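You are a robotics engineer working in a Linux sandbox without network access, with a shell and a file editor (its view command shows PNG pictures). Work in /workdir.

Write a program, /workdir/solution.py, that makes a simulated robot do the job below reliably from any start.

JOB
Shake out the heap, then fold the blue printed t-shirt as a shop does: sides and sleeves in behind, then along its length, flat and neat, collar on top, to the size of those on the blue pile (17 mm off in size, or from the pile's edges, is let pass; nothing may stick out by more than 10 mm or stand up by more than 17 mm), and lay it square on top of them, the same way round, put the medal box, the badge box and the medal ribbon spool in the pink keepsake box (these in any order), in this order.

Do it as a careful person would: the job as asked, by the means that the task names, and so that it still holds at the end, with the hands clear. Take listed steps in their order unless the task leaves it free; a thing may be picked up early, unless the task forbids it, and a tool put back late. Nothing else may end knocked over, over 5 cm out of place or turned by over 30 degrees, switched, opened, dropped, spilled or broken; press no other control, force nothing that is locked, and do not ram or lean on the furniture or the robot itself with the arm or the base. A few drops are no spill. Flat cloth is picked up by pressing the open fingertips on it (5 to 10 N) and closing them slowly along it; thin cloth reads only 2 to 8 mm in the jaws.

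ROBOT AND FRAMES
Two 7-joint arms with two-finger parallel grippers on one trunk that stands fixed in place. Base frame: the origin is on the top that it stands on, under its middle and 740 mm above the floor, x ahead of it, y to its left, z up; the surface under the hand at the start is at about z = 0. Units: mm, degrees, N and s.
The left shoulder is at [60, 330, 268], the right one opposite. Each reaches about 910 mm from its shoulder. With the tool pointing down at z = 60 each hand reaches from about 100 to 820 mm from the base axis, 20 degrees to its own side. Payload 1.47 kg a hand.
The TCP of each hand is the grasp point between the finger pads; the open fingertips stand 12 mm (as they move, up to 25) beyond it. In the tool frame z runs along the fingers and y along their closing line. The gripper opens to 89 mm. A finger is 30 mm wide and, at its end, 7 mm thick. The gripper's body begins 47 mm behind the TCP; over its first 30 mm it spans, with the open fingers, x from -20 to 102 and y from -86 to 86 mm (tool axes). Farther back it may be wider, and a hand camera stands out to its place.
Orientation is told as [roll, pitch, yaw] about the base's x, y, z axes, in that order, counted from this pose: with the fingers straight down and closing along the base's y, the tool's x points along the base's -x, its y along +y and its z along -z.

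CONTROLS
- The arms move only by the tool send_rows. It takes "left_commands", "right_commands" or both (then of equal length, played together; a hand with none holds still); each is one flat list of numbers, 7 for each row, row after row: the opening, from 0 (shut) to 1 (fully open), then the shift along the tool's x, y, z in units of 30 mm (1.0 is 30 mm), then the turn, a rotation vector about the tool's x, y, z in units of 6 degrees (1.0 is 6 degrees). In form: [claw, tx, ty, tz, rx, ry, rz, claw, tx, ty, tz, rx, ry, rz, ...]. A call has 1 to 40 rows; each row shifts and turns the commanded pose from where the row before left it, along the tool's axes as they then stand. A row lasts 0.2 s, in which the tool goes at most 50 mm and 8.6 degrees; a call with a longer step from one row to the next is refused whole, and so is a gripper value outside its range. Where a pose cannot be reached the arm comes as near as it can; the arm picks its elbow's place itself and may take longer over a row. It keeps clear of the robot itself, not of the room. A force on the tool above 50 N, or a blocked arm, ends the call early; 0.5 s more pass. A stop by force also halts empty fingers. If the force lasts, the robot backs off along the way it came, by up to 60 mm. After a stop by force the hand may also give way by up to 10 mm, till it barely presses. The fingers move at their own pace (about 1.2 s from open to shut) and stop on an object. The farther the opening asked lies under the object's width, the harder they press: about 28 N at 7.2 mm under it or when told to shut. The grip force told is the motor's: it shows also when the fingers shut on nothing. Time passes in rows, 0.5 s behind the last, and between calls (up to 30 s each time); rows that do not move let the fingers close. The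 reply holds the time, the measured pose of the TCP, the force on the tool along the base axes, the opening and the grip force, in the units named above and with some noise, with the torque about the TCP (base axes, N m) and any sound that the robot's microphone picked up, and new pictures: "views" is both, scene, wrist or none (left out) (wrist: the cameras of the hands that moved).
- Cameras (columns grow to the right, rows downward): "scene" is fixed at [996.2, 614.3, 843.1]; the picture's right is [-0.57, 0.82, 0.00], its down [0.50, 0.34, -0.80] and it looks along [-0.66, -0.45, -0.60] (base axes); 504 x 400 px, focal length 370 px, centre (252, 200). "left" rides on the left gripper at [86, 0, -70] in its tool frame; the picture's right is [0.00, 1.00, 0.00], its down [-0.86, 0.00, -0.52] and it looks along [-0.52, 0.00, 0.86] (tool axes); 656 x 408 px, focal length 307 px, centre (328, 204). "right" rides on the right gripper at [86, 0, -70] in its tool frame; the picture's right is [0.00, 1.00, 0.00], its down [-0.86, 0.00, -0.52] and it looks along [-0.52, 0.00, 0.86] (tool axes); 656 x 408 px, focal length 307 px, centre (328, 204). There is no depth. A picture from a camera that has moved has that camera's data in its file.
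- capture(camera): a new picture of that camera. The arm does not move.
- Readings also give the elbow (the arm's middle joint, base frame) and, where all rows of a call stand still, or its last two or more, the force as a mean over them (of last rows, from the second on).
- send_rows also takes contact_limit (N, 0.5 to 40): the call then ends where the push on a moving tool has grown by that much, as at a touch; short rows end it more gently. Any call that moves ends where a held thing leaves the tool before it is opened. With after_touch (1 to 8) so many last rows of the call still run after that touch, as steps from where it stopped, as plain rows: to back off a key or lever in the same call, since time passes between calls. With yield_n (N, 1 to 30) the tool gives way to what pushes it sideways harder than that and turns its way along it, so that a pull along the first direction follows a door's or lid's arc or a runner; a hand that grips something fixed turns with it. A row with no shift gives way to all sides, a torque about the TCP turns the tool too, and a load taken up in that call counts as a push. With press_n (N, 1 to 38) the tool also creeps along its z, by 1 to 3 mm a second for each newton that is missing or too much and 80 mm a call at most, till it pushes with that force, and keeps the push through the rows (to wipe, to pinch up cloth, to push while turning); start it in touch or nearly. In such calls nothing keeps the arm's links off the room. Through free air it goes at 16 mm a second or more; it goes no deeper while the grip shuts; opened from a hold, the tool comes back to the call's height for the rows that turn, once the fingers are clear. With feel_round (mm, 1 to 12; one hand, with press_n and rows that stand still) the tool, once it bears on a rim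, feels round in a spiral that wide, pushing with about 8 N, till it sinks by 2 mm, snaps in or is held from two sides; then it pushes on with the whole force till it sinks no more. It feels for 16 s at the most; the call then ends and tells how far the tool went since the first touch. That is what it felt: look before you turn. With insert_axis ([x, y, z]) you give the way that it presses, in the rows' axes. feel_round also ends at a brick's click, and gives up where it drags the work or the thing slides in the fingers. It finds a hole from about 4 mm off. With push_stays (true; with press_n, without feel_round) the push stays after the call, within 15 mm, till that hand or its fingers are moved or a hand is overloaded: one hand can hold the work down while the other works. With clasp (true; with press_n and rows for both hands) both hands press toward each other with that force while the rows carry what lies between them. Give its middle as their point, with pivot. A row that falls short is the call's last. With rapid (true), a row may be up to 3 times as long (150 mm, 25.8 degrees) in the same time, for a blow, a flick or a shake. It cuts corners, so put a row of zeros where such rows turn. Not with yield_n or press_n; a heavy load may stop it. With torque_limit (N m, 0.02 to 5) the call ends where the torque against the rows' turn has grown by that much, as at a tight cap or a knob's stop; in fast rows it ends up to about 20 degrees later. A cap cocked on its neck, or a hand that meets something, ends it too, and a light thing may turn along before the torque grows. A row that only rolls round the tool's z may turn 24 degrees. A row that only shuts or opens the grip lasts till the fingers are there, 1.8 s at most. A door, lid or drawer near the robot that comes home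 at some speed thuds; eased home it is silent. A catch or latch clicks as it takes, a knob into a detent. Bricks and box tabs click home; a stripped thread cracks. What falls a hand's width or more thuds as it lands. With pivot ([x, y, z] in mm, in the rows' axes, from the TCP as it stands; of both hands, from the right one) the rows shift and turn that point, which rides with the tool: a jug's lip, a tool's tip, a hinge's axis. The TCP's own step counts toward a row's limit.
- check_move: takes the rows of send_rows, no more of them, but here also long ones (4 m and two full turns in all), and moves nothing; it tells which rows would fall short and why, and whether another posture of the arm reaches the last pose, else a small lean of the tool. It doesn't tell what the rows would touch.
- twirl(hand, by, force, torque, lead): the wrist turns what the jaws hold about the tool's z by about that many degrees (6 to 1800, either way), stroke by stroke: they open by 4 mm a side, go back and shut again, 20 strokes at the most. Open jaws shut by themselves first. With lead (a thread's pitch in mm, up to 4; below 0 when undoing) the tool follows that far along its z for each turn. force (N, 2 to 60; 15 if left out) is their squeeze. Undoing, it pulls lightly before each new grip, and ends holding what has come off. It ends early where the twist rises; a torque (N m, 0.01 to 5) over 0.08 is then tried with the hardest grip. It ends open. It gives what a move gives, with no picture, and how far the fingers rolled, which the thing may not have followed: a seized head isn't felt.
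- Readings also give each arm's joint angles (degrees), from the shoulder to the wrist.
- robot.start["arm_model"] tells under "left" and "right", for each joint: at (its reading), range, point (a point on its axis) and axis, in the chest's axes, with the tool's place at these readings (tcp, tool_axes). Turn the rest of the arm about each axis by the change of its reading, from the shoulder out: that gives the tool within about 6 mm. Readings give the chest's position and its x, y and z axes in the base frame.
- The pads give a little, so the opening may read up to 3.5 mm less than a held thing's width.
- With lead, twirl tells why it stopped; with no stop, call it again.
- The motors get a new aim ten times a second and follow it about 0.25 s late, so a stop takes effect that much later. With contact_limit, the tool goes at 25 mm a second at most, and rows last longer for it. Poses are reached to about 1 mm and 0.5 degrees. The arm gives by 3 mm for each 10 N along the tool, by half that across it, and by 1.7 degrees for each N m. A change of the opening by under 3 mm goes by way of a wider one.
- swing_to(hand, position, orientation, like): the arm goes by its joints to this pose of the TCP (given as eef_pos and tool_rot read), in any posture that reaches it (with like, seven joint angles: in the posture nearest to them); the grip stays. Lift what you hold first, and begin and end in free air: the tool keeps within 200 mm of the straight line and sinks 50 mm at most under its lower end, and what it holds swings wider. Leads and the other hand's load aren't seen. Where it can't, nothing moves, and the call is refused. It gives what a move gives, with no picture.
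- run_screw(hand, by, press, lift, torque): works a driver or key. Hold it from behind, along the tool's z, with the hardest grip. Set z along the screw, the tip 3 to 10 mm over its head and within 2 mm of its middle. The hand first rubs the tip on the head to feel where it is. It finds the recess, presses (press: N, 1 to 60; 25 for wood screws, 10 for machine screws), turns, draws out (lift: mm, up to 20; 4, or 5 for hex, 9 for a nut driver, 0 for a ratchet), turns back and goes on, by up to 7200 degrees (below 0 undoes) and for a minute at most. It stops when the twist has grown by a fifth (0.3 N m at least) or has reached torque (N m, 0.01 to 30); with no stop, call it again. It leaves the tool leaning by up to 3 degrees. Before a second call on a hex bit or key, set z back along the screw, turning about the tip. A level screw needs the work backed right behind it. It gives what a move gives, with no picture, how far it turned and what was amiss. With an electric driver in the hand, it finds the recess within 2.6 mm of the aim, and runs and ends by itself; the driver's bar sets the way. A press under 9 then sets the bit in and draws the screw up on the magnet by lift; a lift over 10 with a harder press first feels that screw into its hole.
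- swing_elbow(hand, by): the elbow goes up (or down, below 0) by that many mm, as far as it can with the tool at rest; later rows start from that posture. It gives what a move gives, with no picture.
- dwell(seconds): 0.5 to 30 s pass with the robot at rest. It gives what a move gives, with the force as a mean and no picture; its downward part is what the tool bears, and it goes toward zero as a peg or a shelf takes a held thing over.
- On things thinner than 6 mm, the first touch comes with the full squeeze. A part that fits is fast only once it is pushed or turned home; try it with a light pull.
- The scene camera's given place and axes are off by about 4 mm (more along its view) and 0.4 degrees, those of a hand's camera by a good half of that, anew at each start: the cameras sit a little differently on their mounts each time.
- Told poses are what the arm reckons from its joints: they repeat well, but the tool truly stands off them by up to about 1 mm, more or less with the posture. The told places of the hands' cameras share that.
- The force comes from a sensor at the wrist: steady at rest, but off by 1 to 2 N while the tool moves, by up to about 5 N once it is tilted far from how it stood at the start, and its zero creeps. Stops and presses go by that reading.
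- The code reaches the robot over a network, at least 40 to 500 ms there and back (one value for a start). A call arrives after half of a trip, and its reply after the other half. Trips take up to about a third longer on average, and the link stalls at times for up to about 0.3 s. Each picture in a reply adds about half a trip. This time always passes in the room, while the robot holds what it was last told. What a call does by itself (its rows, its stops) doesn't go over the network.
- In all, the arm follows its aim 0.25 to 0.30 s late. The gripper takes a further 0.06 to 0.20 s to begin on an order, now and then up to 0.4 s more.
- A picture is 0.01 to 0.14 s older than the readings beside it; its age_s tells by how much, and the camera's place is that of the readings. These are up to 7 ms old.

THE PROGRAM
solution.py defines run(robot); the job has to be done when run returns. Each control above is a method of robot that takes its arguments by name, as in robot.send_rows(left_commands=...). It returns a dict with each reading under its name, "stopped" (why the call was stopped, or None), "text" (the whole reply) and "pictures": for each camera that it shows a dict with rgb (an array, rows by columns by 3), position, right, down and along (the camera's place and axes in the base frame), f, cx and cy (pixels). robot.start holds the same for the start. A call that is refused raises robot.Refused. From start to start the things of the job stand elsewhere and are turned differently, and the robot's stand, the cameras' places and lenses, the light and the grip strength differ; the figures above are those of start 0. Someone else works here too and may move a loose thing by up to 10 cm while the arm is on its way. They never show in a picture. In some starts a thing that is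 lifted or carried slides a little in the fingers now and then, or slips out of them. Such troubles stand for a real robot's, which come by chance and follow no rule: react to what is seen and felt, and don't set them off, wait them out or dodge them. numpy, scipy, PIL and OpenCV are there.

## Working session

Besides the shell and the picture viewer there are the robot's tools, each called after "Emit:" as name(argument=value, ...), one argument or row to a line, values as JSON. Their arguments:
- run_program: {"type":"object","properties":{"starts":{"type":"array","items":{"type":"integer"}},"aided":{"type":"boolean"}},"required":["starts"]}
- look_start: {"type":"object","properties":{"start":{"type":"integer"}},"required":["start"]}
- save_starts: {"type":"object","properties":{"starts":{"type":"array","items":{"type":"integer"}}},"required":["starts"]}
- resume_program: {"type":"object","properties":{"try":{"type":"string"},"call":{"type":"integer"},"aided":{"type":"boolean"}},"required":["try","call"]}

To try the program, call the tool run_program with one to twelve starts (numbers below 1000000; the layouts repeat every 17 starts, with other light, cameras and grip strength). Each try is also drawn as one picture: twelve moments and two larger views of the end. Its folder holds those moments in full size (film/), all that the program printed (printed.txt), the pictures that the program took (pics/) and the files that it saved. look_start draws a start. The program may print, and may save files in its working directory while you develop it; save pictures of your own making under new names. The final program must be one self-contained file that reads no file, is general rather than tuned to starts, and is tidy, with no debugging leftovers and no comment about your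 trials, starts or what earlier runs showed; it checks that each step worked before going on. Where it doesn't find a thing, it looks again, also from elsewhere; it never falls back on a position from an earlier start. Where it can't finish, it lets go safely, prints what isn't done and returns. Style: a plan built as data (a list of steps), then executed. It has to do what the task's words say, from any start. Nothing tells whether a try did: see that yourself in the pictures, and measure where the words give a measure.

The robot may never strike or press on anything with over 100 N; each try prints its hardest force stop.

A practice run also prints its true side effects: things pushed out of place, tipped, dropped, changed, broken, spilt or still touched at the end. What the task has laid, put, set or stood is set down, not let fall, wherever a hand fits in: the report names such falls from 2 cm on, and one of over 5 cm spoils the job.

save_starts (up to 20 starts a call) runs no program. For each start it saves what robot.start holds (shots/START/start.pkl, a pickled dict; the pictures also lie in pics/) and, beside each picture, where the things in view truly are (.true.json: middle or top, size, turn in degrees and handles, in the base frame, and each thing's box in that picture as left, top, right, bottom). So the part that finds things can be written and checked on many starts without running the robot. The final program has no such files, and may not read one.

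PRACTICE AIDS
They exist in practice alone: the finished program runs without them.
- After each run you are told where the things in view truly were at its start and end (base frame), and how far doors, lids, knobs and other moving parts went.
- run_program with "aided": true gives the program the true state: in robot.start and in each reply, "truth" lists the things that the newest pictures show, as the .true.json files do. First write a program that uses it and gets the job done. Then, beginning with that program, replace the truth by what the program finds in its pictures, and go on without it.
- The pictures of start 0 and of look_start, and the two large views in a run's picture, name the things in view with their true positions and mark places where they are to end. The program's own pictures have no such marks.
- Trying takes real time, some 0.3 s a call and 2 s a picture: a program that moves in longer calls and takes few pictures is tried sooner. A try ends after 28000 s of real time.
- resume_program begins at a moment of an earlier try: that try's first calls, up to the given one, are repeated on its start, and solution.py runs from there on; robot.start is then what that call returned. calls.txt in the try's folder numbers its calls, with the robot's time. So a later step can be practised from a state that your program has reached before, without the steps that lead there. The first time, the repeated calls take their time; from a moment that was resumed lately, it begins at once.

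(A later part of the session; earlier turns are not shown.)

```bash
cd /workdir && cat src/a_rig.py src/b_see.py
```

```text
"""Shake out a t-shirt, fold it and lay it on the pile, then put three keepsakes in their box.

Places on the table are complex numbers, x + iy in mm of the base frame. Directions are complex numbers of length 1.
"""
from collections import namedtuple
from itertools import permutations

import cv2
import numpy as np
from scipy import ndimage as ndi
from scipy.optimize import least_squares
from scipy.spatial import cKDTree
from scipy.spatial.transform import Rotation


class Trouble(Exception):
    """A move or a step did not come out as meant."""


def turn(degrees):
    return np.exp(1j * np.radians(degrees))


def heading(z):
    return np.angle(z, deg=True)


def unit(z):
    return z / (np.abs(z) + 1e-9)


def wrap(angle, period=360.0):
    return (angle + period / 2) % period - period / 2


def xy(z):
    return np.stack([np.real(z), np.imag(z)], -1)


def xyz(z, height):
    return np.stack(np.broadcast_arrays(np.real(z), np.imag(z), height), -1).astype(float)


# ---------------------------------------------------------------- arms

HANDS = ("left", "right")
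SIDE = {"left": 1, "right": -1}
OTHER = {"left": "right", "right": "left"}
SHOULDER = {"left": 60 + 330j, "right": 60 - 330j}
SHOULDER_Z = 268.0
FINGER = 25.0                   # from the TCP to the tips of nearly shut fingers
STROKE = 89.0
WRIST_BACK, WRIST_IN, UPPER_ARM, FOREARM = 247.0, 76.0, 297.0, 351.0
NEAREST, FARTHEST = 262.0, 615.0
WRIST_TURN = 160.0
DOWN = np.diag([-1.0, 1.0, -1.0])

Pace = namedtuple("Pace", "mm degrees")
SLOW, STEADY, BRISK, SHAKE = Pace(20, 8), Pace(45, 8), Pace(80, 17), Pace(148, 24)


class Pose(namedtuple("Pose", "at z spin lean gap")):
    """Fingertips at (at, z), the camera on side `spin`, the fingers leaning by `lean` degrees, `gap` mm apart."""

    def axes(self):
        tilt = Rotation.from_rotvec(np.radians([np.imag(self.lean), -np.real(self.lean), 0]))
        return (tilt * Rotation.from_euler("z", 180 + self.spin, degrees=True)).as_matrix() @ DOWN

    def tcp(self):
        return xyz(self.at, self.z) - FINGER * self.axes()[:, 2]

    def but(self, **changes):
        return self._replace(**changes)

    def toward(self, goal, share):
        return Pose(*(a + (b - a) * share for a, b in zip(self, goal)))


def wrist_place(at, z, lean):
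    back, tilt = WRIST_BACK + FINGER, np.radians(np.abs(lean))
    return at - back * np.sin(tilt) * unit(lean), z + back * np.cos(tilt)


def overreach(hand, at, z, lean):
    """By how many mm the wrist would be too far from its shoulder or too near to it."""
    wrist, height = wrist_place(at, z, lean)
    arm, tilt = wrist - SHOULDER[hand], np.radians(np.abs(lean))
    along = np.real(arm * np.conj(unit(lean))) * np.sin(tilt) - (height - SHOULDER_Z) * np.cos(tilt)
    across = np.sqrt(np.maximum(np.abs(arm) ** 2 + (height - SHOULDER_Z) ** 2 - along ** 2, 0))
    return np.maximum(0, np.maximum(np.hypot(along, across - WRIST_IN) - FARTHEST, NEAREST - np.abs(arm)))


def twist(hand, at, spin):
    return abs(spin - heading(at - SHOULDER[hand]))


def reach(hand, at, z, spin=0.0, gap=0.0, lean=0j):
    """The pose at this place that leans no more, beyond `lean`, than the arm's length asks for."""
    extra = np.concatenate([-np.arange(45.0), np.arange(80.0) * unit(at - SHOULDER[hand])])
    return Pose(at, z, spin, lean + extra[np.argmin(10 * overreach(hand, at, z, lean + extra) + np.abs(extra))], gap)


def moved(hand, pose, by=0j, up=0.0):
    return reach(hand, pose.at + by, pose.z + up, pose.spin, pose.gap, pose.lean)


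def stances(hand, at, z, closing, gap, slack=0):
    """(cost, pose) for the ways to stand with both fingertips level, closing within `slack` degrees of `closing`."""
    pitches = np.arange(-40.0, 41.0, 2.0)
    found = []
    for off in range(-slack, slack + 1, 15):
        for spin in wrap(heading(closing) + 90 + off, 180) + np.array([-180, 0, 180]):
            costs = 10 * overreach(hand, at, z, pitches * turn(spin)) + np.abs(pitches)
            k = np.argmin(costs)
            if costs[k] < 60 and twist(hand, at, spin) < WRIST_TURN:
                found.append((costs[k] + 0.7 * abs(off) + 0.02 * abs(spin), Pose(at, z, spin, pitches[k] * turn(spin), gap)))
    return sorted(found, key=lambda way: way[0])


def hull(hand, pose):
    """Centres and radii of balls that cover an arm."""
    R, tcp, shoulder = pose.axes(), pose.tcp(), xyz(SHOULDER[hand], SHOULDER_Z)
    head = tcp - WRIST_BACK * R[:, 2]
    inward = np.cross(np.cross(R[:, 2], shoulder - head), R[:, 2])
    wrist = head + WRIST_IN * inward / np.linalg.norm(inward)
    span = np.linalg.norm(wrist - shoulder)
    way = (wrist - shoulder) / span
    up = np.cross(np.cross(way, (0, 0, 1)), way)
    along = (UPPER_ARM ** 2 - FOREARM ** 2 + span ** 2) / (2 * span)
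    elbow = shoulder + along * way + np.sqrt(max(0, UPPER_ARM ** 2 - along ** 2)) * up / np.linalg.norm(up)
    half = 40 + 0.18 * pose.gap
    rods = [(tcp + R @ (0, -pose.gap / 2, 10), tcp + R @ (0, pose.gap / 2, 10), 18, 2),
            (tcp + R @ (0, -half, -55), tcp + R @ (0, half, -55), 32, 4),
            (tcp + R @ (30, 0, -70), tcp + R @ (78, 0, -70), 32, 3),
            (tcp + R @ (0, 0, -100), tcp + R @ (0, 0, -160), 46, 3),
            (tcp + R @ (0, 0, -190), head, 54, 3), (head, wrist, 48, 3), (wrist, elbow, 32, 12)]
    return (np.vstack([np.linspace(a, b, count) for a, b, _, count in rods]),
            np.concatenate([[radius] * count for _, _, radius, count in rods]))


def clearance(poses):
    (a, ra), (b, rb) = (hull(hand, poses[hand]) for hand in HANDS)
    return (np.linalg.norm(a[:, None] - b, axis=2) - ra[:, None] - rb).min()


class Arms:
    """Moves the hands through legs. A leg maps a hand to its pose at the leg's end; "rows" gives its least rows."""

    def __init__(self, robot):
        self.robot = robot
        self.reply = robot.start
        self.now = {}
        for hand in HANDS:
            self.now[hand] = self.measured(hand, -170.0 * SIDE[hand], min(STROKE, self.width(hand)))

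    def width(self, hand):
        return self.reply[hand + "_gripper_width"]

    def force(self, hand):
        return np.array(self.reply[hand + "_wrist_force"])

    def measured(self, hand, spin_near, gap):
        R = Rotation.from_euler("xyz", self.reply[hand + "_tool_rot"], degrees=True).as_matrix() @ DOWN
        tip = np.array(self.reply[hand + "_eef_pos"]) + FINGER * R[:, 2]
        lean = np.degrees(np.arccos(min(1.0, -R[2, 2]))) * unit(complex(R[0, 2], R[1, 2]))
        spun = Pose(0j, 0.0, 0.0, lean, 0.0).axes().T @ R
        spin = spin_near + wrap(-heading(complex(spun[0, 0], spun[1, 0])) - spin_near)
        return Pose(complex(*tip[:2]), tip[2], spin, lean, gap)

    def tracks(self, legs, pace):
        tracks = {hand: [self.now[hand]] for hand in HANDS if any(hand in leg for leg in legs)}
        for leg in legs:
            spans = {hand: (track[-1], leg.get(hand, track[-1])) for hand, track in tracks.items()}
            step, rows = leg.get("pace", pace), leg.get("rows", 1)
            for a, b in spans.values():
                rows = max(rows, np.linalg.norm(a.tcp() - b.tcp()) / step.mm,
                           1.03 * np.hypot(a.spin - b.spin, abs(a.lean - b.lean)) / step.degrees)
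            rows = int(np.ceil(rows - 1e-6))
            for hand, (a, b) in spans.items():
                tracks[hand] += [a.toward(b, k / rows) for k in range(1, rows + 1)]
        return tracks

    @staticmethod
    def commands(tracks):
        out = {}
        for hand, track in tracks.items():
            rows = []
            for a, b in zip(track, track[1:]):
                R = a.axes()
                rows += [np.clip(b.gap / STROKE, 0, 1), *(R.T @ (b.tcp() - a.tcp()) / 30),
                         *(Rotation.from_matrix(R.T @ b.axes()).as_rotvec(degrees=True) / 6)]
            out[hand + "_commands"] = [float(v) for v in rows]
        return out

    def apart(self, legs, margin=0.0):
        """Whether the arms keep clear of each other along these legs."""
        tracks = self.tracks([{**leg, "pace": Pace(35, 15)} for leg in legs], None)
        least = min(margin, clearance(self.now) - 2)
        return all(clearance({**self.now, **dict(zip(tracks, poses))}) > least for poses in zip(*tracks.values()))

    def can(self, legs):
        """Whether these legs can be played to their end."""
        if not self.apart(legs, 10.0):
            return False
        tracks = self.tracks([{**leg, "pace": Pace(140, 40), "rows": 1} for leg in legs], None)
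        try:
            return "every row is in reach" in self.robot.check_move(**self.commands({h: t[:41] for h, t in tracks.items()}))["text"]
        except self.robot.Refused:
            return False

    def route(self, goal):
        """Legs through free air to the goal: low hands first go up, and the arms keep apart."""
        up = {hand: moved(hand, pose, up=150 - pose.z) if pose.z < 130 and hand in goal else pose
              for hand, pose in self.now.items()}
        start = [{hand: up[hand] for hand in goal}] if any(up[hand] is not self.now[hand] for hand in goal) else []

        def via(place):
            return [{hand: reach(hand, place(up[hand].at, pose.at, SIDE[hand]), max(pose.z, 150.0), pose.spin, pose.gap)
                     for hand, pose in goal.items()}]

        def wider(poses):
            return [{hand: moved(hand, poses[hand], 70j * SIDE[hand]) for hand in goal}]

        detours = [[], wider(up), wider(goal), wider(up) + wider(goal),
                   via(lambda a, b, side: complex(a.real, b.imag)), via(lambda a, b, side: complex(b.real, a.imag)),
                   via(lambda a, b, side: complex(a.real, 60 + 230 * side)) + via(lambda a, b, side: complex(b.real, 60 + 230 * side))]
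        for margin in (10.0, 0.0):
            for detour in detours:
                if self.apart(start + detour + [goal], margin):
                    return start + detour + [goal]
        return start + [goal]

    def move(self, *legs, pace=STEADY, views=None, **options):
        """Plays the legs. Returns whether a contact_limit ended them; any other early end is a Trouble."""
        if not self.apart(legs):
            raise Trouble("the arms would meet")
        tracks = self.tracks(legs, pace)
        count = len(next(iter(tracks.values()))) - 1
        if any(leg.get("pace", pace).mm > 50 for leg in legs):
            options["rapid"] = True
        for first in range(0, count, 40):
            part = {hand: track[first:first + 41] for hand, track in tracks.items()}
            if views and first + 40 >= count:
                options["views"] = views
            try:
                self.reply = self.robot.send_rows(**self.commands(part), **options)
            except self.robot.Refused as refusal:
                raise Trouble(f"a move was refused: {refusal}")
            stopped = self.reply["stopped"] or ("out of reach" in self.reply["text"] and "a pose was out of reach")
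            for hand, track in part.items():
                self.now[hand] = track[-1]
                here = self.reply[hand + "_eef_pos"]
                if stopped or np.linalg.norm(track[-1].tcp() - here) > 25:
                    last = min(track[:0:-1], key=lambda pose: np.linalg.norm(pose.tcp() - here))
                    self.now[hand] = self.measured(hand, last.spin, last.gap)
            if stopped:
                if "contact_limit" in options and "change" in stopped:
                    return True
                raise Trouble(stopped)
        return False

    def shifted(self, hands, by=0j, up=0.0, **changes):
        return {hand: self.now[hand].but(at=self.now[hand].at + by, z=self.now[hand].z + up, **changes) for hand in hands}

    def pictures(self):
        return [{key: np.asarray(value) for key, value in picture.items()}
                for name, picture in self.reply["pictures"].items() if name in HANDS]


# ---------------------------------------------------------------- seeing

ORIGIN, CELL, CELLS = 0 - 520j, 2.0, (370, 600)
GRID = ORIGIN + CELL * (np.arange(CELLS[0])[:, None] + 1j * np.arange(CELLS[1]))
FINGER_SHADE = np.array([[.38, .15], [.33, .37], [.45, .68], [1.0, .68], [.83, .52], [.74, .47], [.50, .14]])


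def project(picture, points):
    offset = points - picture["position"]
    depth = np.maximum(offset @ picture["along"], 1e-6)
    return (picture["cx"] + picture["f"] * (offset @ picture["right"]) / depth
            + 1j * (picture["cy"] + picture["f"] * (offset @ picture["down"]) / depth))


def ground(picture, pixel, height):
    """Where the ray through a pixel meets the level plane at this height."""
    u, v = (np.real(pixel) - picture["cx"]) / picture["f"], (np.imag(pixel) - picture["cy"]) / picture["f"]
    ray = [picture["along"][k] + u * picture["right"][k] + v * picture["down"][k] for k in range(3)]
    return complex(*picture["position"][:2]) + (ray[0] + 1j * ray[1]) * (height - picture["position"][2]) / np.minimum(ray[2], -1e-6)


def pixels(picture):
    rows, columns = picture["rgb"].shape[:2]
    return np.arange(columns) + 0.5 + 1j * (np.arange(rows)[:, None] + 0.5)


def from_above(picture, image, height):
    pixel = project(picture, xyz(GRID, height)) - (0.5 + 0.5j)
    return cv2.remap(image, pixel.real.astype(np.float32), pixel.imag.astype(np.float32), cv2.INTER_LINEAR)


def cell_of(z):
    index = np.rint((z - ORIGIN) / CELL)
    return np.clip(index.real.astype(int), 0, CELLS[0] - 1), np.clip(index.imag.astype(int), 0, CELLS[1] - 1)


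def unshaded(picture):
    """1 where the open fingers leave the view free."""
    free = np.ones(picture["rgb"].shape[:2], np.float32)
    for side in (1, -1):
        cv2.fillPoly(free, [np.int32(FINGER_SHADE * (side, 1) * picture["f"] + (picture["cx"], picture["cy"]))], 0)
    return free


def balanced(picture):
    """The picture with the grey of the table made neutral and of brightness 1."""
    rgb = cv2.GaussianBlur(picture["rgb"].astype(np.float32), (0, 0), 0.7) + 4
    grey = rgb[(rgb.max(2) < 1.3 * rgb.min(2)) & (rgb.min(2) > 60)]
    return rgb / (np.median(grey, axis=0) if len(grey) else np.float32(140))


COLOURS = {
    "shirt": lambda r, g, b: (b > 1.45 * r) & (g > 1.22 * r) & (b > 1.06 * g) & (g - r > 0.33 * (b - r)) & (b > 0.18),
    "navy": lambda r, g, b: (b > 1.3 * g) & (b > 1.2 * r) & (b > 0.15) & (g - r < 0.33 * (b - r)),
    "yellow": lambda r, g, b: (b < 0.62 * g) & (g > 0.8 * r) & (g > 0.3),
    "pink": lambda r, g, b: (r > 2 * g) & (b > 1.15 * g) & (r > 0.25),
    "wood": lambda r, g, b: (r > 1.12 * g) & (g > 1.14 * b) & (r < 1.8 * g) & (r > 0.4),
    "laden wood": lambda *rgb: COLOURS["wood"](*rgb) | COLOURS["navy"](*rgb) | COLOURS["yellow"](*rgb),
}


def coloured(rgb, colour):
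    return COLOURS[colour](*np.moveaxis(rgb, -1, 0))


def blobs(mask, count=3):
    labels, _ = ndi.label(mask)
    sizes = np.bincount(labels.ravel())[1:]
    return [labels == k + 1 for k in np.argsort(-sizes)[:count] if sizes[k] > 25]


class Block(namedtuple("Block", "at way length width foot top")):
    """An upright box; `way` is the direction of its length."""

    def corners(self):
        return self.at + self.way * (np.array([1, 1, -1, -1]) * self.length + np.array([1j, -1j, -1j, 1j]) * self.width) / 2

    def distance(self, z):
        """How far places lie outside its footprint; below 0 inside."""
        own = (z - self.at) / self.way
        a, b = np.abs(np.real(own)) - self.length / 2, np.abs(np.imag(own)) - self.width / 2
        return np.hypot(np.maximum(a, 0), np.maximum(b, 0)) + np.minimum(np.maximum(a, b), 0)


def fit_block(picture, blob, block, outline=None):
    """The block moved so that its silhouette fits the blob best, and the misfit in mm."""
    ways = turn(np.arange(0, 360, 10))[:, None].conj()
    hull = cv2.convexHull(np.int32(np.argwhere(blob)[:, ::-1]))[:, 0] @ (1, 1j) + (0.5 + 0.5j)
    seen = (hull * ways).real.max(1) + 0.5
    scale = np.linalg.norm(xyz(block.at, block.top) - picture["position"]) / picture["f"]
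    own = block.corners() - block.at if outline is None else outline

    def misfit(p):
        corners = block.at + complex(p[0], p[1]) + turn(p[2]) * own
        drawn = project(picture, np.vstack([xyz(corners, block.foot), xyz(corners, block.top)]))
        return scale * ((drawn * ways).real.max(1) - seen)

    best = min((least_squares(misfit, [1, 1, angle], loss="soft_l1", f_scale=2.0, max_nfev=30)
                for angle in range(30, 180 if outline is None else 360, 60)), key=lambda fit: fit.cost)
    return block._replace(at=block.at + complex(*best.x[:2]), way=turn(best.x[2])), np.abs(best.fun).mean()


def within(z, region):
    low, high = region
    return (z.real > low.real) & (z.real < high.real) & (z.imag > low.imag) & (z.imag < high.imag)


def find_block(picture, colour, shapes, region, floor=lambda at: 0.0, tolerance=5.0, outline=None):
    """The best fitting box of this colour and of one of these (length, width, height) in the region, or None."""
    mask = coloured(balanced(picture), colour) & within(ground(picture, pixels(picture), 20.0), region)
    fits = []
    for blob in blobs(ndi.binary_opening(ndi.binary_fill_holes(ndi.binary_closing(mask, iterations=4)), iterations=2)):
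        for rank, (length, width, height) in enumerate(shapes):
            at = ground(picture, pixels(picture)[blob].mean(), height)
            block, misfit = fit_block(picture, blob, Block(at, 1 + 0j, length, width, floor(at), floor(at) + height), outline)
            fits.append((misfit + 2 * (rank > 0), block))
    fits = [fit for fit in fits if fit[0] < tolerance]
    return min(fits, key=lambda fit: fit[0])[1] if fits else None


def find_disc(picture, diameter, height, region, floor):
    """An upright cylinder with a white top that is brighter all round than what lies beside it, or None."""
    rgb = from_above(picture, balanced(picture), height + 4.0)
    white = np.minimum(rgb[..., 0], 1.15 * rgb.min(2))
    radius = diameter / 2 / CELL
    offsets = np.arange(-16, 17)[:, None] + 1j * np.arange(-16, 17)

    def sector(k, inner, outer):
        part = (np.abs(offsets) >= inner) & (np.abs(offsets) <= outer) & (np.abs(wrap(heading(offsets) - 45 * k)) <= 30)
        return cv2.filter2D(white, -1, np.float32(part / part.sum()))

    inside = np.array([sector(k, 0, radius - 1) for k in range(8)])
    steps = np.array([sector(k, radius - 2.5, radius - 0.5) - sector(k, radius + 0.5, radius + 2.5) for k in range(8)])
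    score = (steps.mean(0) - 2 * inside.std(0)) * (inside.min(0) > 0.9) * (steps.min(0) > 0.02) * within(GRID, region)
    if score.max() < 0.1:
        return None
    peak = (score > 0.8 * score.max()) & (np.abs(GRID - GRID.flat[score.argmax()]) < 6)
    at = np.average(GRID[peak], weights=score[peak] - 0.8 * score.max())
    foot = floor(at)
    return Block(ground(picture, project(picture, xyz(at, height + 4.0)), foot + height), 1 + 0j, diameter, diameter, foot, foot + height)
```

```bash
cd /workdir && cat src/c_shirt.py src/d_job.py
```

```text
# ---------------------------------------------------------------- the shirt's outline

# The flat shirt as u + iv: u from its middle line, v from the neck down. The half with u >= 0.
SLEEVE_TIP, CUFF_END, ARMPIT, HEM_CORNER = 254 + 122j, 207 + 191j, 158 + 180j, 156 + 430j
HALF_SHIRT = [13j, 30 + 10j, 54 - 2j, 140 + 45j, SLEEVE_TIP, CUFF_END, ARMPIT, HEM_CORNER, 430j]
PRINT = (-70 + 85j, 70 + 225j)
RIM_STEP = 6.0


def flat_shirt():
    """Its corners, points all round its rim, their outward normals and a picture of it at 2 mm a cell."""
    corners = np.array(HALF_SHIRT + [-np.conj(z) for z in HALF_SHIRT[-2:0:-1]])
    rim, normals = [], []
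    for a, b in zip(corners, np.roll(corners, -1)):
        count = round(abs(b - a) / RIM_STEP)
        rim += [a + (b - a) * (k + 0.5) / count for k in range(count)]
        normals += [-1j * unit(b - a)] * count
    body = cv2.fillPoly(np.zeros((260, 290), np.uint8), [np.int32(xy(corners + 290 + 40j) / 2)], 1)
    return corners, np.array(rim), np.array(normals), ndi.distance_transform_edt(1 - body) * 2


CORNERS, RIM, RIM_NORMALS, OUTSIDE = flat_shirt()


def off_shirt(own):
    """How far places in the shirt's own frame lie outside the flat shirt."""
    return OUTSIDE[np.clip(own.imag / 2 + 20, 0, 259).astype(int), np.clip(own.real / 2 + 145, 0, 289).astype(int)]


class Lie(namedtuple("Lie", "origin way score")):
    """A place and turn of the flat shirt, and how well the outline bears it out."""

    def place(self, own):
        return self.origin + self.way * own

    def own(self, at):
        return (at - self.origin) / self.way


class Cloth:
    """The shirt as the hand cameras show it from above: its cells, its outline and its print."""

    def __init__(self, pictures, allowed, height=3.0):
        seen = np.array([from_above(p, unshaded(p), height) > 0.99 for p in pictures])
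        views = np.array([from_above(p, balanced(p), height) for p in pictures])
        blue = coloured(views, "shirt")
        mask = np.all([ndi.binary_fill_holes(b | ~s) for b, s in zip(blue, seen)], 0) & seen.any(0) & allowed
        pieces = [piece for piece in blobs(ndi.binary_opening(mask)) if (piece & blue.any(0)).sum() > 1500]
        if not pieces:
            raise Trouble("the shirt is not to be seen")
        self.mask = ndi.binary_fill_holes(pieces[0])
        self.rgb = (views * seen[..., None]).sum(0) / np.maximum(seen.sum(0), 1)[..., None]
        self.cells = GRID[self.mask]
        self.area = len(self.cells) * CELL ** 2
        self.printed = GRID[ndi.binary_erosion(self.mask, iterations=5) & (self.rgb[..., 0] > 0.7 * self.rgb[..., 2])
                            & (self.rgb[..., 0] > 0.6)]
        fine = cv2.resize(cv2.GaussianBlur(np.float32(self.mask), (0, 0), 1.0), None, fx=2, fy=2) > 0.5
        line = max(cv2.findContours(np.uint8(fine), cv2.RETR_EXTERNAL, cv2.CHAIN_APPROX_NONE)[0], key=len)[:, 0]
        line = ndi.gaussian_filter1d(line - 0.5, 1.5, axis=0, mode="wrap") @ (1j, 1) * CELL / 2 + ORIGIN
        self.normals = -1j * unit(ndi.gaussian_filter1d(xy(line), 4, axis=0, order=1, mode="wrap") @ (1, 1j))
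        self.normals *= np.sign(np.sum((line - line.mean()) * self.normals.conj()).real)
        self.line = line + 0.5 * self.normals

    def nearest(self, at):
        return self.line[np.argmin(np.abs(self.line - at))]

    def inward(self, at, radius=45.0):
        return unit(self.cells[np.abs(self.cells - self.nearest(at)) < radius].mean() - at)

    def sharpness(self):
        """For each point of the outline: near 1 at a thin tip, 0 on a straight edge, below 0 in a bay."""
        disc = np.float32(np.abs(np.arange(-20, 21)[:, None] + 1j * np.arange(-20, 21)) <= 20)
        return 1 - 2 * cv2.filter2D(np.float32(self.mask), -1, disc / disc.sum())[cell_of(self.line)]

    def lies(self, trusted, count=3):
        """The best ways to lay the flat shirt's rim along the trusted part of the outline."""
        keep = trusted(self.line)
        if keep.sum() < 100:
            return []
        way = self.normals[keep][::14, None] / RIM_NORMALS[::2]
        origin = self.line[keep][::14, None] - way * RIM[::2]
        way, origin, scores = self.fit(way.ravel(), origin.ravel(), keep, RIM, RIM_NORMALS)
        sample = self.cells[trusted(self.cells)][::9]
        scores -= (off_shirt((sample - origin[:, None]) / way[:, None]) > 7).sum(1) * 9 * CELL ** 2 / 60
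        chosen = []
        for k in np.argsort(-scores):
            lie = Lie(origin[k], way[k], scores[k])
            if len(chosen) < count and all(np.abs(lie.place(CORNERS) - other.place(CORNERS)).mean() > 30 for other in chosen):
                chosen.append(lie)
        return chosen

    def follow(self, lie, part):
        """The lie near a known one at which this part of the rim fits best."""
        shifts = (np.arange(-40, 41, 8)[:, None] + 1j * np.arange(-40, 41, 8)).reshape(-1, 1)
        way = lie.way * turn(np.arange(-12, 13, 3)) + 0 * shifts
        origin = lie.place(215j) + shifts - way * 215j
        way, origin, scores = self.fit(way.ravel(), origin.ravel(), np.s_[:], RIM[part], RIM_NORMALS[part])
        k = np.argmax(scores - 0.3 * np.abs(origin - lie.origin) - 0.3 * np.abs(origin + 430j * way - lie.place(430j)))
        return Lie(origin[k], way[k], scores[k])

    def fit(self, way, origin, keep, rim, rim_normals):
        """Refines the most promising of these turns and places; the score is the length of rim that lies on the outline."""
        line, normals = self.line[keep], self.normals[keep]
        nearest = cKDTree(xy(line)).query(xy(GRID))[1]

        def agreement(tolerance, every=1):
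            placed = way[:, None] * rim[::every] + origin[:, None]
            k = nearest[cell_of(placed)]
            facing = (way[:, None] * rim_normals[::every] * normals[k].conj()).real
            return np.exp(-(np.abs(placed - line[k]) / tolerance) ** 2) * np.clip((facing - 0.6) / 0.3, 0, 1), placed, line[k]

        best = np.argsort(-agreement(10, 2)[0].sum(1))[:500]
        way, origin = way[best], origin[best]
        for tolerance in (14, 12, 10, 8, 7, 7):
            weight, placed, beside = agreement(tolerance)
            pivot = (weight * placed).sum(1) / (weight.sum(1) + 1e-9)
            out = way[:, None] * rim_normals
            slopes = np.stack([out.real, out.imag, (1j * (placed - pivot[:, None]) * out.conj()).real / 100], -1)
            pull = np.einsum("hk,hki,hk->hi", weight, slopes, ((beside - placed) * out.conj()).real)
            step = np.linalg.solve(np.einsum("hk,hki,hkj->hij", weight, slopes, slopes) + 0.3 * np.eye(3), pull[..., None])[..., 0]
            spin = np.exp(1j * step[:, 2] / 100)
            way, origin = way * spin, (origin - pivot) * spin + pivot + step[:, 0] + 1j * step[:, 1]
        return way, origin, RIM_STEP * agreement(7)[0].sum(1)

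    def bare(self, lie):
        """For each point of the rim, whether it lies open on the outline."""
        distance, k = cKDTree(xy(self.line)).query(xy(lie.place(RIM)))
        return (distance < 9) & ((lie.way * RIM_NORMALS * self.normals[k].conj()).real > 0.8)

    def face_up(self, lie):
        return within(lie.own(self.printed), PRINT).sum() > 60

    def flaws(self, lie):
        """The own places along the rim where cloth is missing, and those of cloth that lies beyond it."""
        gap = ndi.distance_transform_edt(~self.mask)[cell_of(lie.place(RIM))] * CELL
        own = lie.own(self.line)
        return RIM[gap > 14], own[off_shirt(own) > 14]


# ---------------------------------------------------------------- the job

RIGHT_HALF = (170 - 500j, 700 + 120j)
LEFT_HALF = (280 + 200j, 720 + 680j)
TABLE = (60 - 470j, 700 + 620j)
KEEPSAKES = {                   # colour, size, place in the box (along, across), jaws close along the box
    "medal box": ("navy", (55, 40, 22), -42 - 12j, False),
    "badge box": ("yellow", (50, 36, 24), 42 - 12j, False),
    "medal ribbon spool": (None, (36, 36, 26), 33j, True),
}
PILE_SIZE, PILE_TOP = (229.0, 189.0), 50.0
PILE_OUTLINE = np.array([z for half in (-110 + 53j, -90 + 88j, 94 + 87j, 107 + 76j) for z in (half, np.conj(half))])
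BOARD_SIZE, BOX_SIZE, BOX_FLOOR = (140, 130, 8), (170, 130, 45), 4.0
CARRY_Z = 70.0

PINCH_GAP, PINCH_Z, INSET = 35.0, 2.5, 20.0
HANG_Z, LAY_FROM, LAY_TO = 450.0, 640.0, 240.0
SHOULDER_GRIP, WIDEST, SIDEWAYS, ROUNDS = 125.0, 540.0, 82.0, 9
FOLD_LINE, LENGTH_LINE, ARCH, HEM_INSET, FOLD_INSET = 95.0, 228.0, 0.75, 24.0, 12.0
GRIPS = RIM - INSET * RIM_NORMALS
ROOMY = np.abs(GRIPS[:, None] - RIM).min(1) > INSET - 2.5


class Job:
    def __init__(self, robot):
        self.arms = Arms(robot)
        self.pile = self.board = self.box = self.lie = None
        self.things = {}
        self.folded = []
        self.lane = 80.0
        self.trusted = lambda at: at.real > 0
        self.chance = np.random.default_rng(1)

    # ------------------------------------------------------------ looking

    def overhead(self, hand, at, z=450.0):
        return Pose(at, z, 0.0, 24 + 0j, STROKE)

    def aside(self, hand):
        return reach(hand, complex(420, self.lane + 330 * SIDE[hand]), 400.0, 0.0, STROKE)

    def views(self, places, z=450.0):
        goal = {hand: self.overhead(hand, at, z) for hand, at in places.items()}
        self.arms.move(*self.arms.route(goal), pace=BRISK, views="wrist")
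        return dict(zip([name for name in self.arms.reply["pictures"] if name in HANDS], self.arms.pictures()))

    def survey(self):
        for left, right in ((470 + 400j, 470 - 230j), (520 + 480j, 520 - 300j), (430 + 330j, 430 - 150j)):
            pictures = self.views({"left": left, "right": right}, 430.0)
            self.pile = self.pile or self.find_pile(pictures["left"])
            self.board = self.board or find_block(pictures["right"], "laden wood", [BOARD_SIZE], RIGHT_HALF, tolerance=8)
            self.box = self.box or find_block(pictures["right"], "pink", [BOX_SIZE], RIGHT_HALF)
            for name in KEEPSAKES:
                self.spot(name, pictures["right"])
            if self.pile and self.board and self.box:
                break
        if not (self.pile and self.box):
            raise Trouble("the pile or the keepsake box is not to be seen")
        lanes = np.arange(120.0, 20.0, -5.0)
        room = [self.pile.distance(complex(LAY_TO - 50, lane) - 1j * RIM).min() for lane in lanes]
        self.lane = lanes[np.argmax(np.minimum(room, 40))]

    def find_pile(self, picture):
        """The pile, with `way` pointing from the collar to the fold, which is the end that the print lies nearer to."""
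        pile = find_block(picture, "shirt", [(*PILE_SIZE, 28)], LEFT_HALF, lambda at: 15.0, outline=PILE_OUTLINE)
        if pile is None:
            return None
        rgb = from_above(picture, balanced(picture), PILE_TOP)
        printed = GRID[(pile.distance(GRID) < -15) & (rgb[..., 0] > 0.7 * rgb[..., 2])]
        return pile._replace(way=pile.way * np.sign(((printed.mean() - pile.at) / pile.way).real)) if len(printed) else None

    def floor(self, at):
        if self.box and self.box.distance(at) < 0:
            return BOX_FLOOR
        return self.board.top if self.board and self.board.distance(at) < 0 else 0.0

    def spot(self, name, picture):
        colour, size, _, _ = KEEPSAKES[name]
        if colour:
            shapes = [shape for shape in permutations(size) if shape[0] > shape[1]]
            thing = find_block(picture, colour, shapes, RIGHT_HALF, self.floor, tolerance=4.5)
        else:
            thing = find_disc(picture, size[0], size[2], RIGHT_HALF, self.floor)
        if thing:
            self.things[name] = thing
        return thing

    def look(self):
        pictures = self.views({hand: complex(410, self.lane + 150 * SIDE[hand]) for hand in HANDS})
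        return self.cloth(list(pictures.values()))

    def cloth(self, pictures):
        allowed = within(GRID, TABLE) & (self.pile.distance(GRID) > 10)
        for picture in pictures:
            allowed &= self.pile.distance(ground(picture, project(picture, xyz(GRID, 3.0)), PILE_TOP)) > 10
        return Cloth(pictures, allowed)

    def find_board(self):
        picture = self.views({"right": self.board.at - 30 if self.board else 450 - 160j}, 380.0)["right"]
        self.board = find_block(picture, "laden wood", [BOARD_SIZE], RIGHT_HALF) or self.board

    # ------------------------------------------------------------ keepsakes

    def search(self, name):
        for at in (440 - 230j, 360 - 330j, 520 - 120j, 540 - 330j):
            picture = self.views({"right": at}, 380.0)["right"]
            seen = {other: self.spot(other, picture) for other in KEEPSAKES}
            if seen[name]:
                return seen[name]
        raise Trouble(f"the {name} is not to be seen")

    def grasp_for(self, name, thing):
        """The pose that takes the thing with the most room for the fingers, and the width that the jaws will meet."""
        if KEEPSAKES[name][0]:
            ways = [(1j * thing.way, thing.width, 0), (thing.way, thing.length, 12)]
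        else:
            ways = [(turn(angle), thing.width, 0) for angle in range(0, 180, 30)]
        others = [other for key, other in self.things.items() if key != name]
        options = []
        for closing, width, extra in ways:
            fingers = thing.at + closing * np.outer([1, -1], width / 2 + np.array([24 - 15j, 24, 24 + 15j, 10 - 15j, 10 + 15j]))
            room = min([np.abs(self.box.distance(fingers)).min()] + [other.distance(fingers).min() for other in others])
            for cost, pose in stances("right", thing.at, thing.foot + 5, closing, min(STROKE, width + 24)):
                options.append((cost + extra + 6 * max(0, 6 - room), pose, width))
        if not options:
            raise Trouble(f"the {name} is out of reach")
        return min(options, key=lambda option: option[0])[1:]

    def take(self, name):
        """Picks a keepsake up. Returns the pose in which it was gripped and the thing as it stood."""
        arms, thing = self.arms, self.things.get(name) or self.search(name)
        for _ in range(5):
            grasp, width = self.grasp_for(name, thing)
            arms.move(*arms.route({"right": grasp.but(z=140.0, gap=STROKE)}), {"right": grasp.but(z=100.0, gap=STROKE)},
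                      pace=BRISK, views="wrist")
            before, thing = thing, self.spot(name, arms.pictures()[0])
            if thing and abs(thing.at - before.at) < 12:
                break
            thing = thing or self.search(name)
        else:
            raise Trouble(f"the {name} does not stay where it is seen")
        grasp, width = self.grasp_for(name, thing)
        arms.move({"right": grasp.but(z=80.0)}, {"right": grasp.but(z=thing.top + 10)})
        if arms.move({"right": grasp}, contact_limit=8):
            raise Trouble(f"a finger came down on something beside the {name}")
        arms.move({"right": grasp.but(gap=0.0)}, {"right": grasp.but(z=grasp.z + 6, gap=0.0)})
        if abs(arms.width("right") + 1.5 - width) > 6:
            raise Trouble(f"the {name} is not well in the jaws")
        return grasp, thing

    def set_down(self, name, grasp, thing, at, closing, floor):
        arms = self.arms
        pitch = (grasp.lean / turn(grasp.spin)).real
        spins = [spin for spin in wrap(heading(closing) + 90, 180) + np.array([-180, 0, 180]) if twist("right", at, spin) < WRIST_TURN]
        spin = min(spins, key=lambda spin: overreach("right", at, 20, pitch * turn(spin)) + 0.05 * abs(spin - grasp.spin))
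        goal = Pose(at, floor + grasp.z - thing.foot, spin, pitch * turn(spin), 0.0)
        arms.move({"right": grasp.but(z=CARRY_Z, gap=0.0)}, {"right": goal.but(z=CARRY_Z)}, {"right": goal.but(z=goal.z + 22)})
        width = arms.width("right")
        if width < 10:
            raise Trouble(f"the {name} has left the jaws")
        arms.move({"right": goal.but(z=goal.z - 3)}, pace=Pace(3, 8), contact_limit=4)
        free = arms.now["right"].but(gap=min(STROKE, width + 16))
        arms.move({"right": free}, {"right": free.but(z=100.0)}, {"right": free.but(z=110.0, gap=STROKE)}, {"rows": 4}, views="wrist")
        return self.spot(name, arms.pictures()[0])

    def release_keepsake(self):
        """Lowers whatever the right hand may hold till it rests, and frees the hand."""
        arms = self.arms
        if arms.now["right"].gap == 0 and arms.width("right") > 10:
            arms.move({"right": arms.now["right"].but(z=2.0)}, pace=Pace(4, 8), contact_limit=4)
        free = arms.now["right"].but(gap=min(STROKE, arms.width("right") + 16))
        arms.move({"right": free}, {"right": free.but(z=max(free.z, 110.0))})

    def bring(self, name, destination, arrived):
        for _ in range(5):
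            try:
                grasp, thing = self.take(name)
                thing = self.set_down(name, grasp, thing, *destination()) or self.search(name)
            except Trouble as trouble:
                print(f"{name}: {trouble}")
                self.release_keepsake()
                thing = self.search(name)
            if arrived(thing):
                return
        raise Trouble(f"the {name} would not be moved")

    def set_aside(self, name):
        """Stands a keepsake where the shirt will not sweep over it."""
        def free_place():
            places = (np.arange(300, 660, 10)[:, None] + 1j * np.arange(-410, -190, 10)).ravel()
            room = np.min([self.box.distance(places) - 58, np.abs(places - SHOULDER["right"]) - NEAREST]
                          + [self.board.distance(places) - 36 for _ in [0] if self.board]
                          + [np.abs(places - other.at) - 70 for key, other in self.things.items() if key != name], 0)
            return places[np.argmin(places.imag + 0.3 * places.real - 20 * np.minimum(room, 0))], 1j, 0.0

        self.bring(name, free_place, lambda thing: thing.at.imag < -185 and self.floor(thing.at) == 0)

    def put_in_box(self, name):
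        _, _, slot, lengthwise = KEEPSAKES[name]

        def its_place():
            way = self.box.way * np.sign(self.box.way.real + self.box.way.imag)
            return self.box.at + way * slot, way if lengthwise else 1j * way, BOX_FLOOR

        self.find_box()
        self.bring(name, its_place, lambda thing: self.box.distance(thing.corners()).max() < 3)

    def find_box(self):
        for offset in (-30, -90 + 60j, 20 + 100j):
            picture = self.views({"right": self.box.at + offset}, 300.0)["right"]
            box = find_block(picture, "pink", [BOX_SIZE], RIGHT_HALF)
            if box:
                self.box = box
                return
        raise Trouble("the keepsake box is not to be seen")
```

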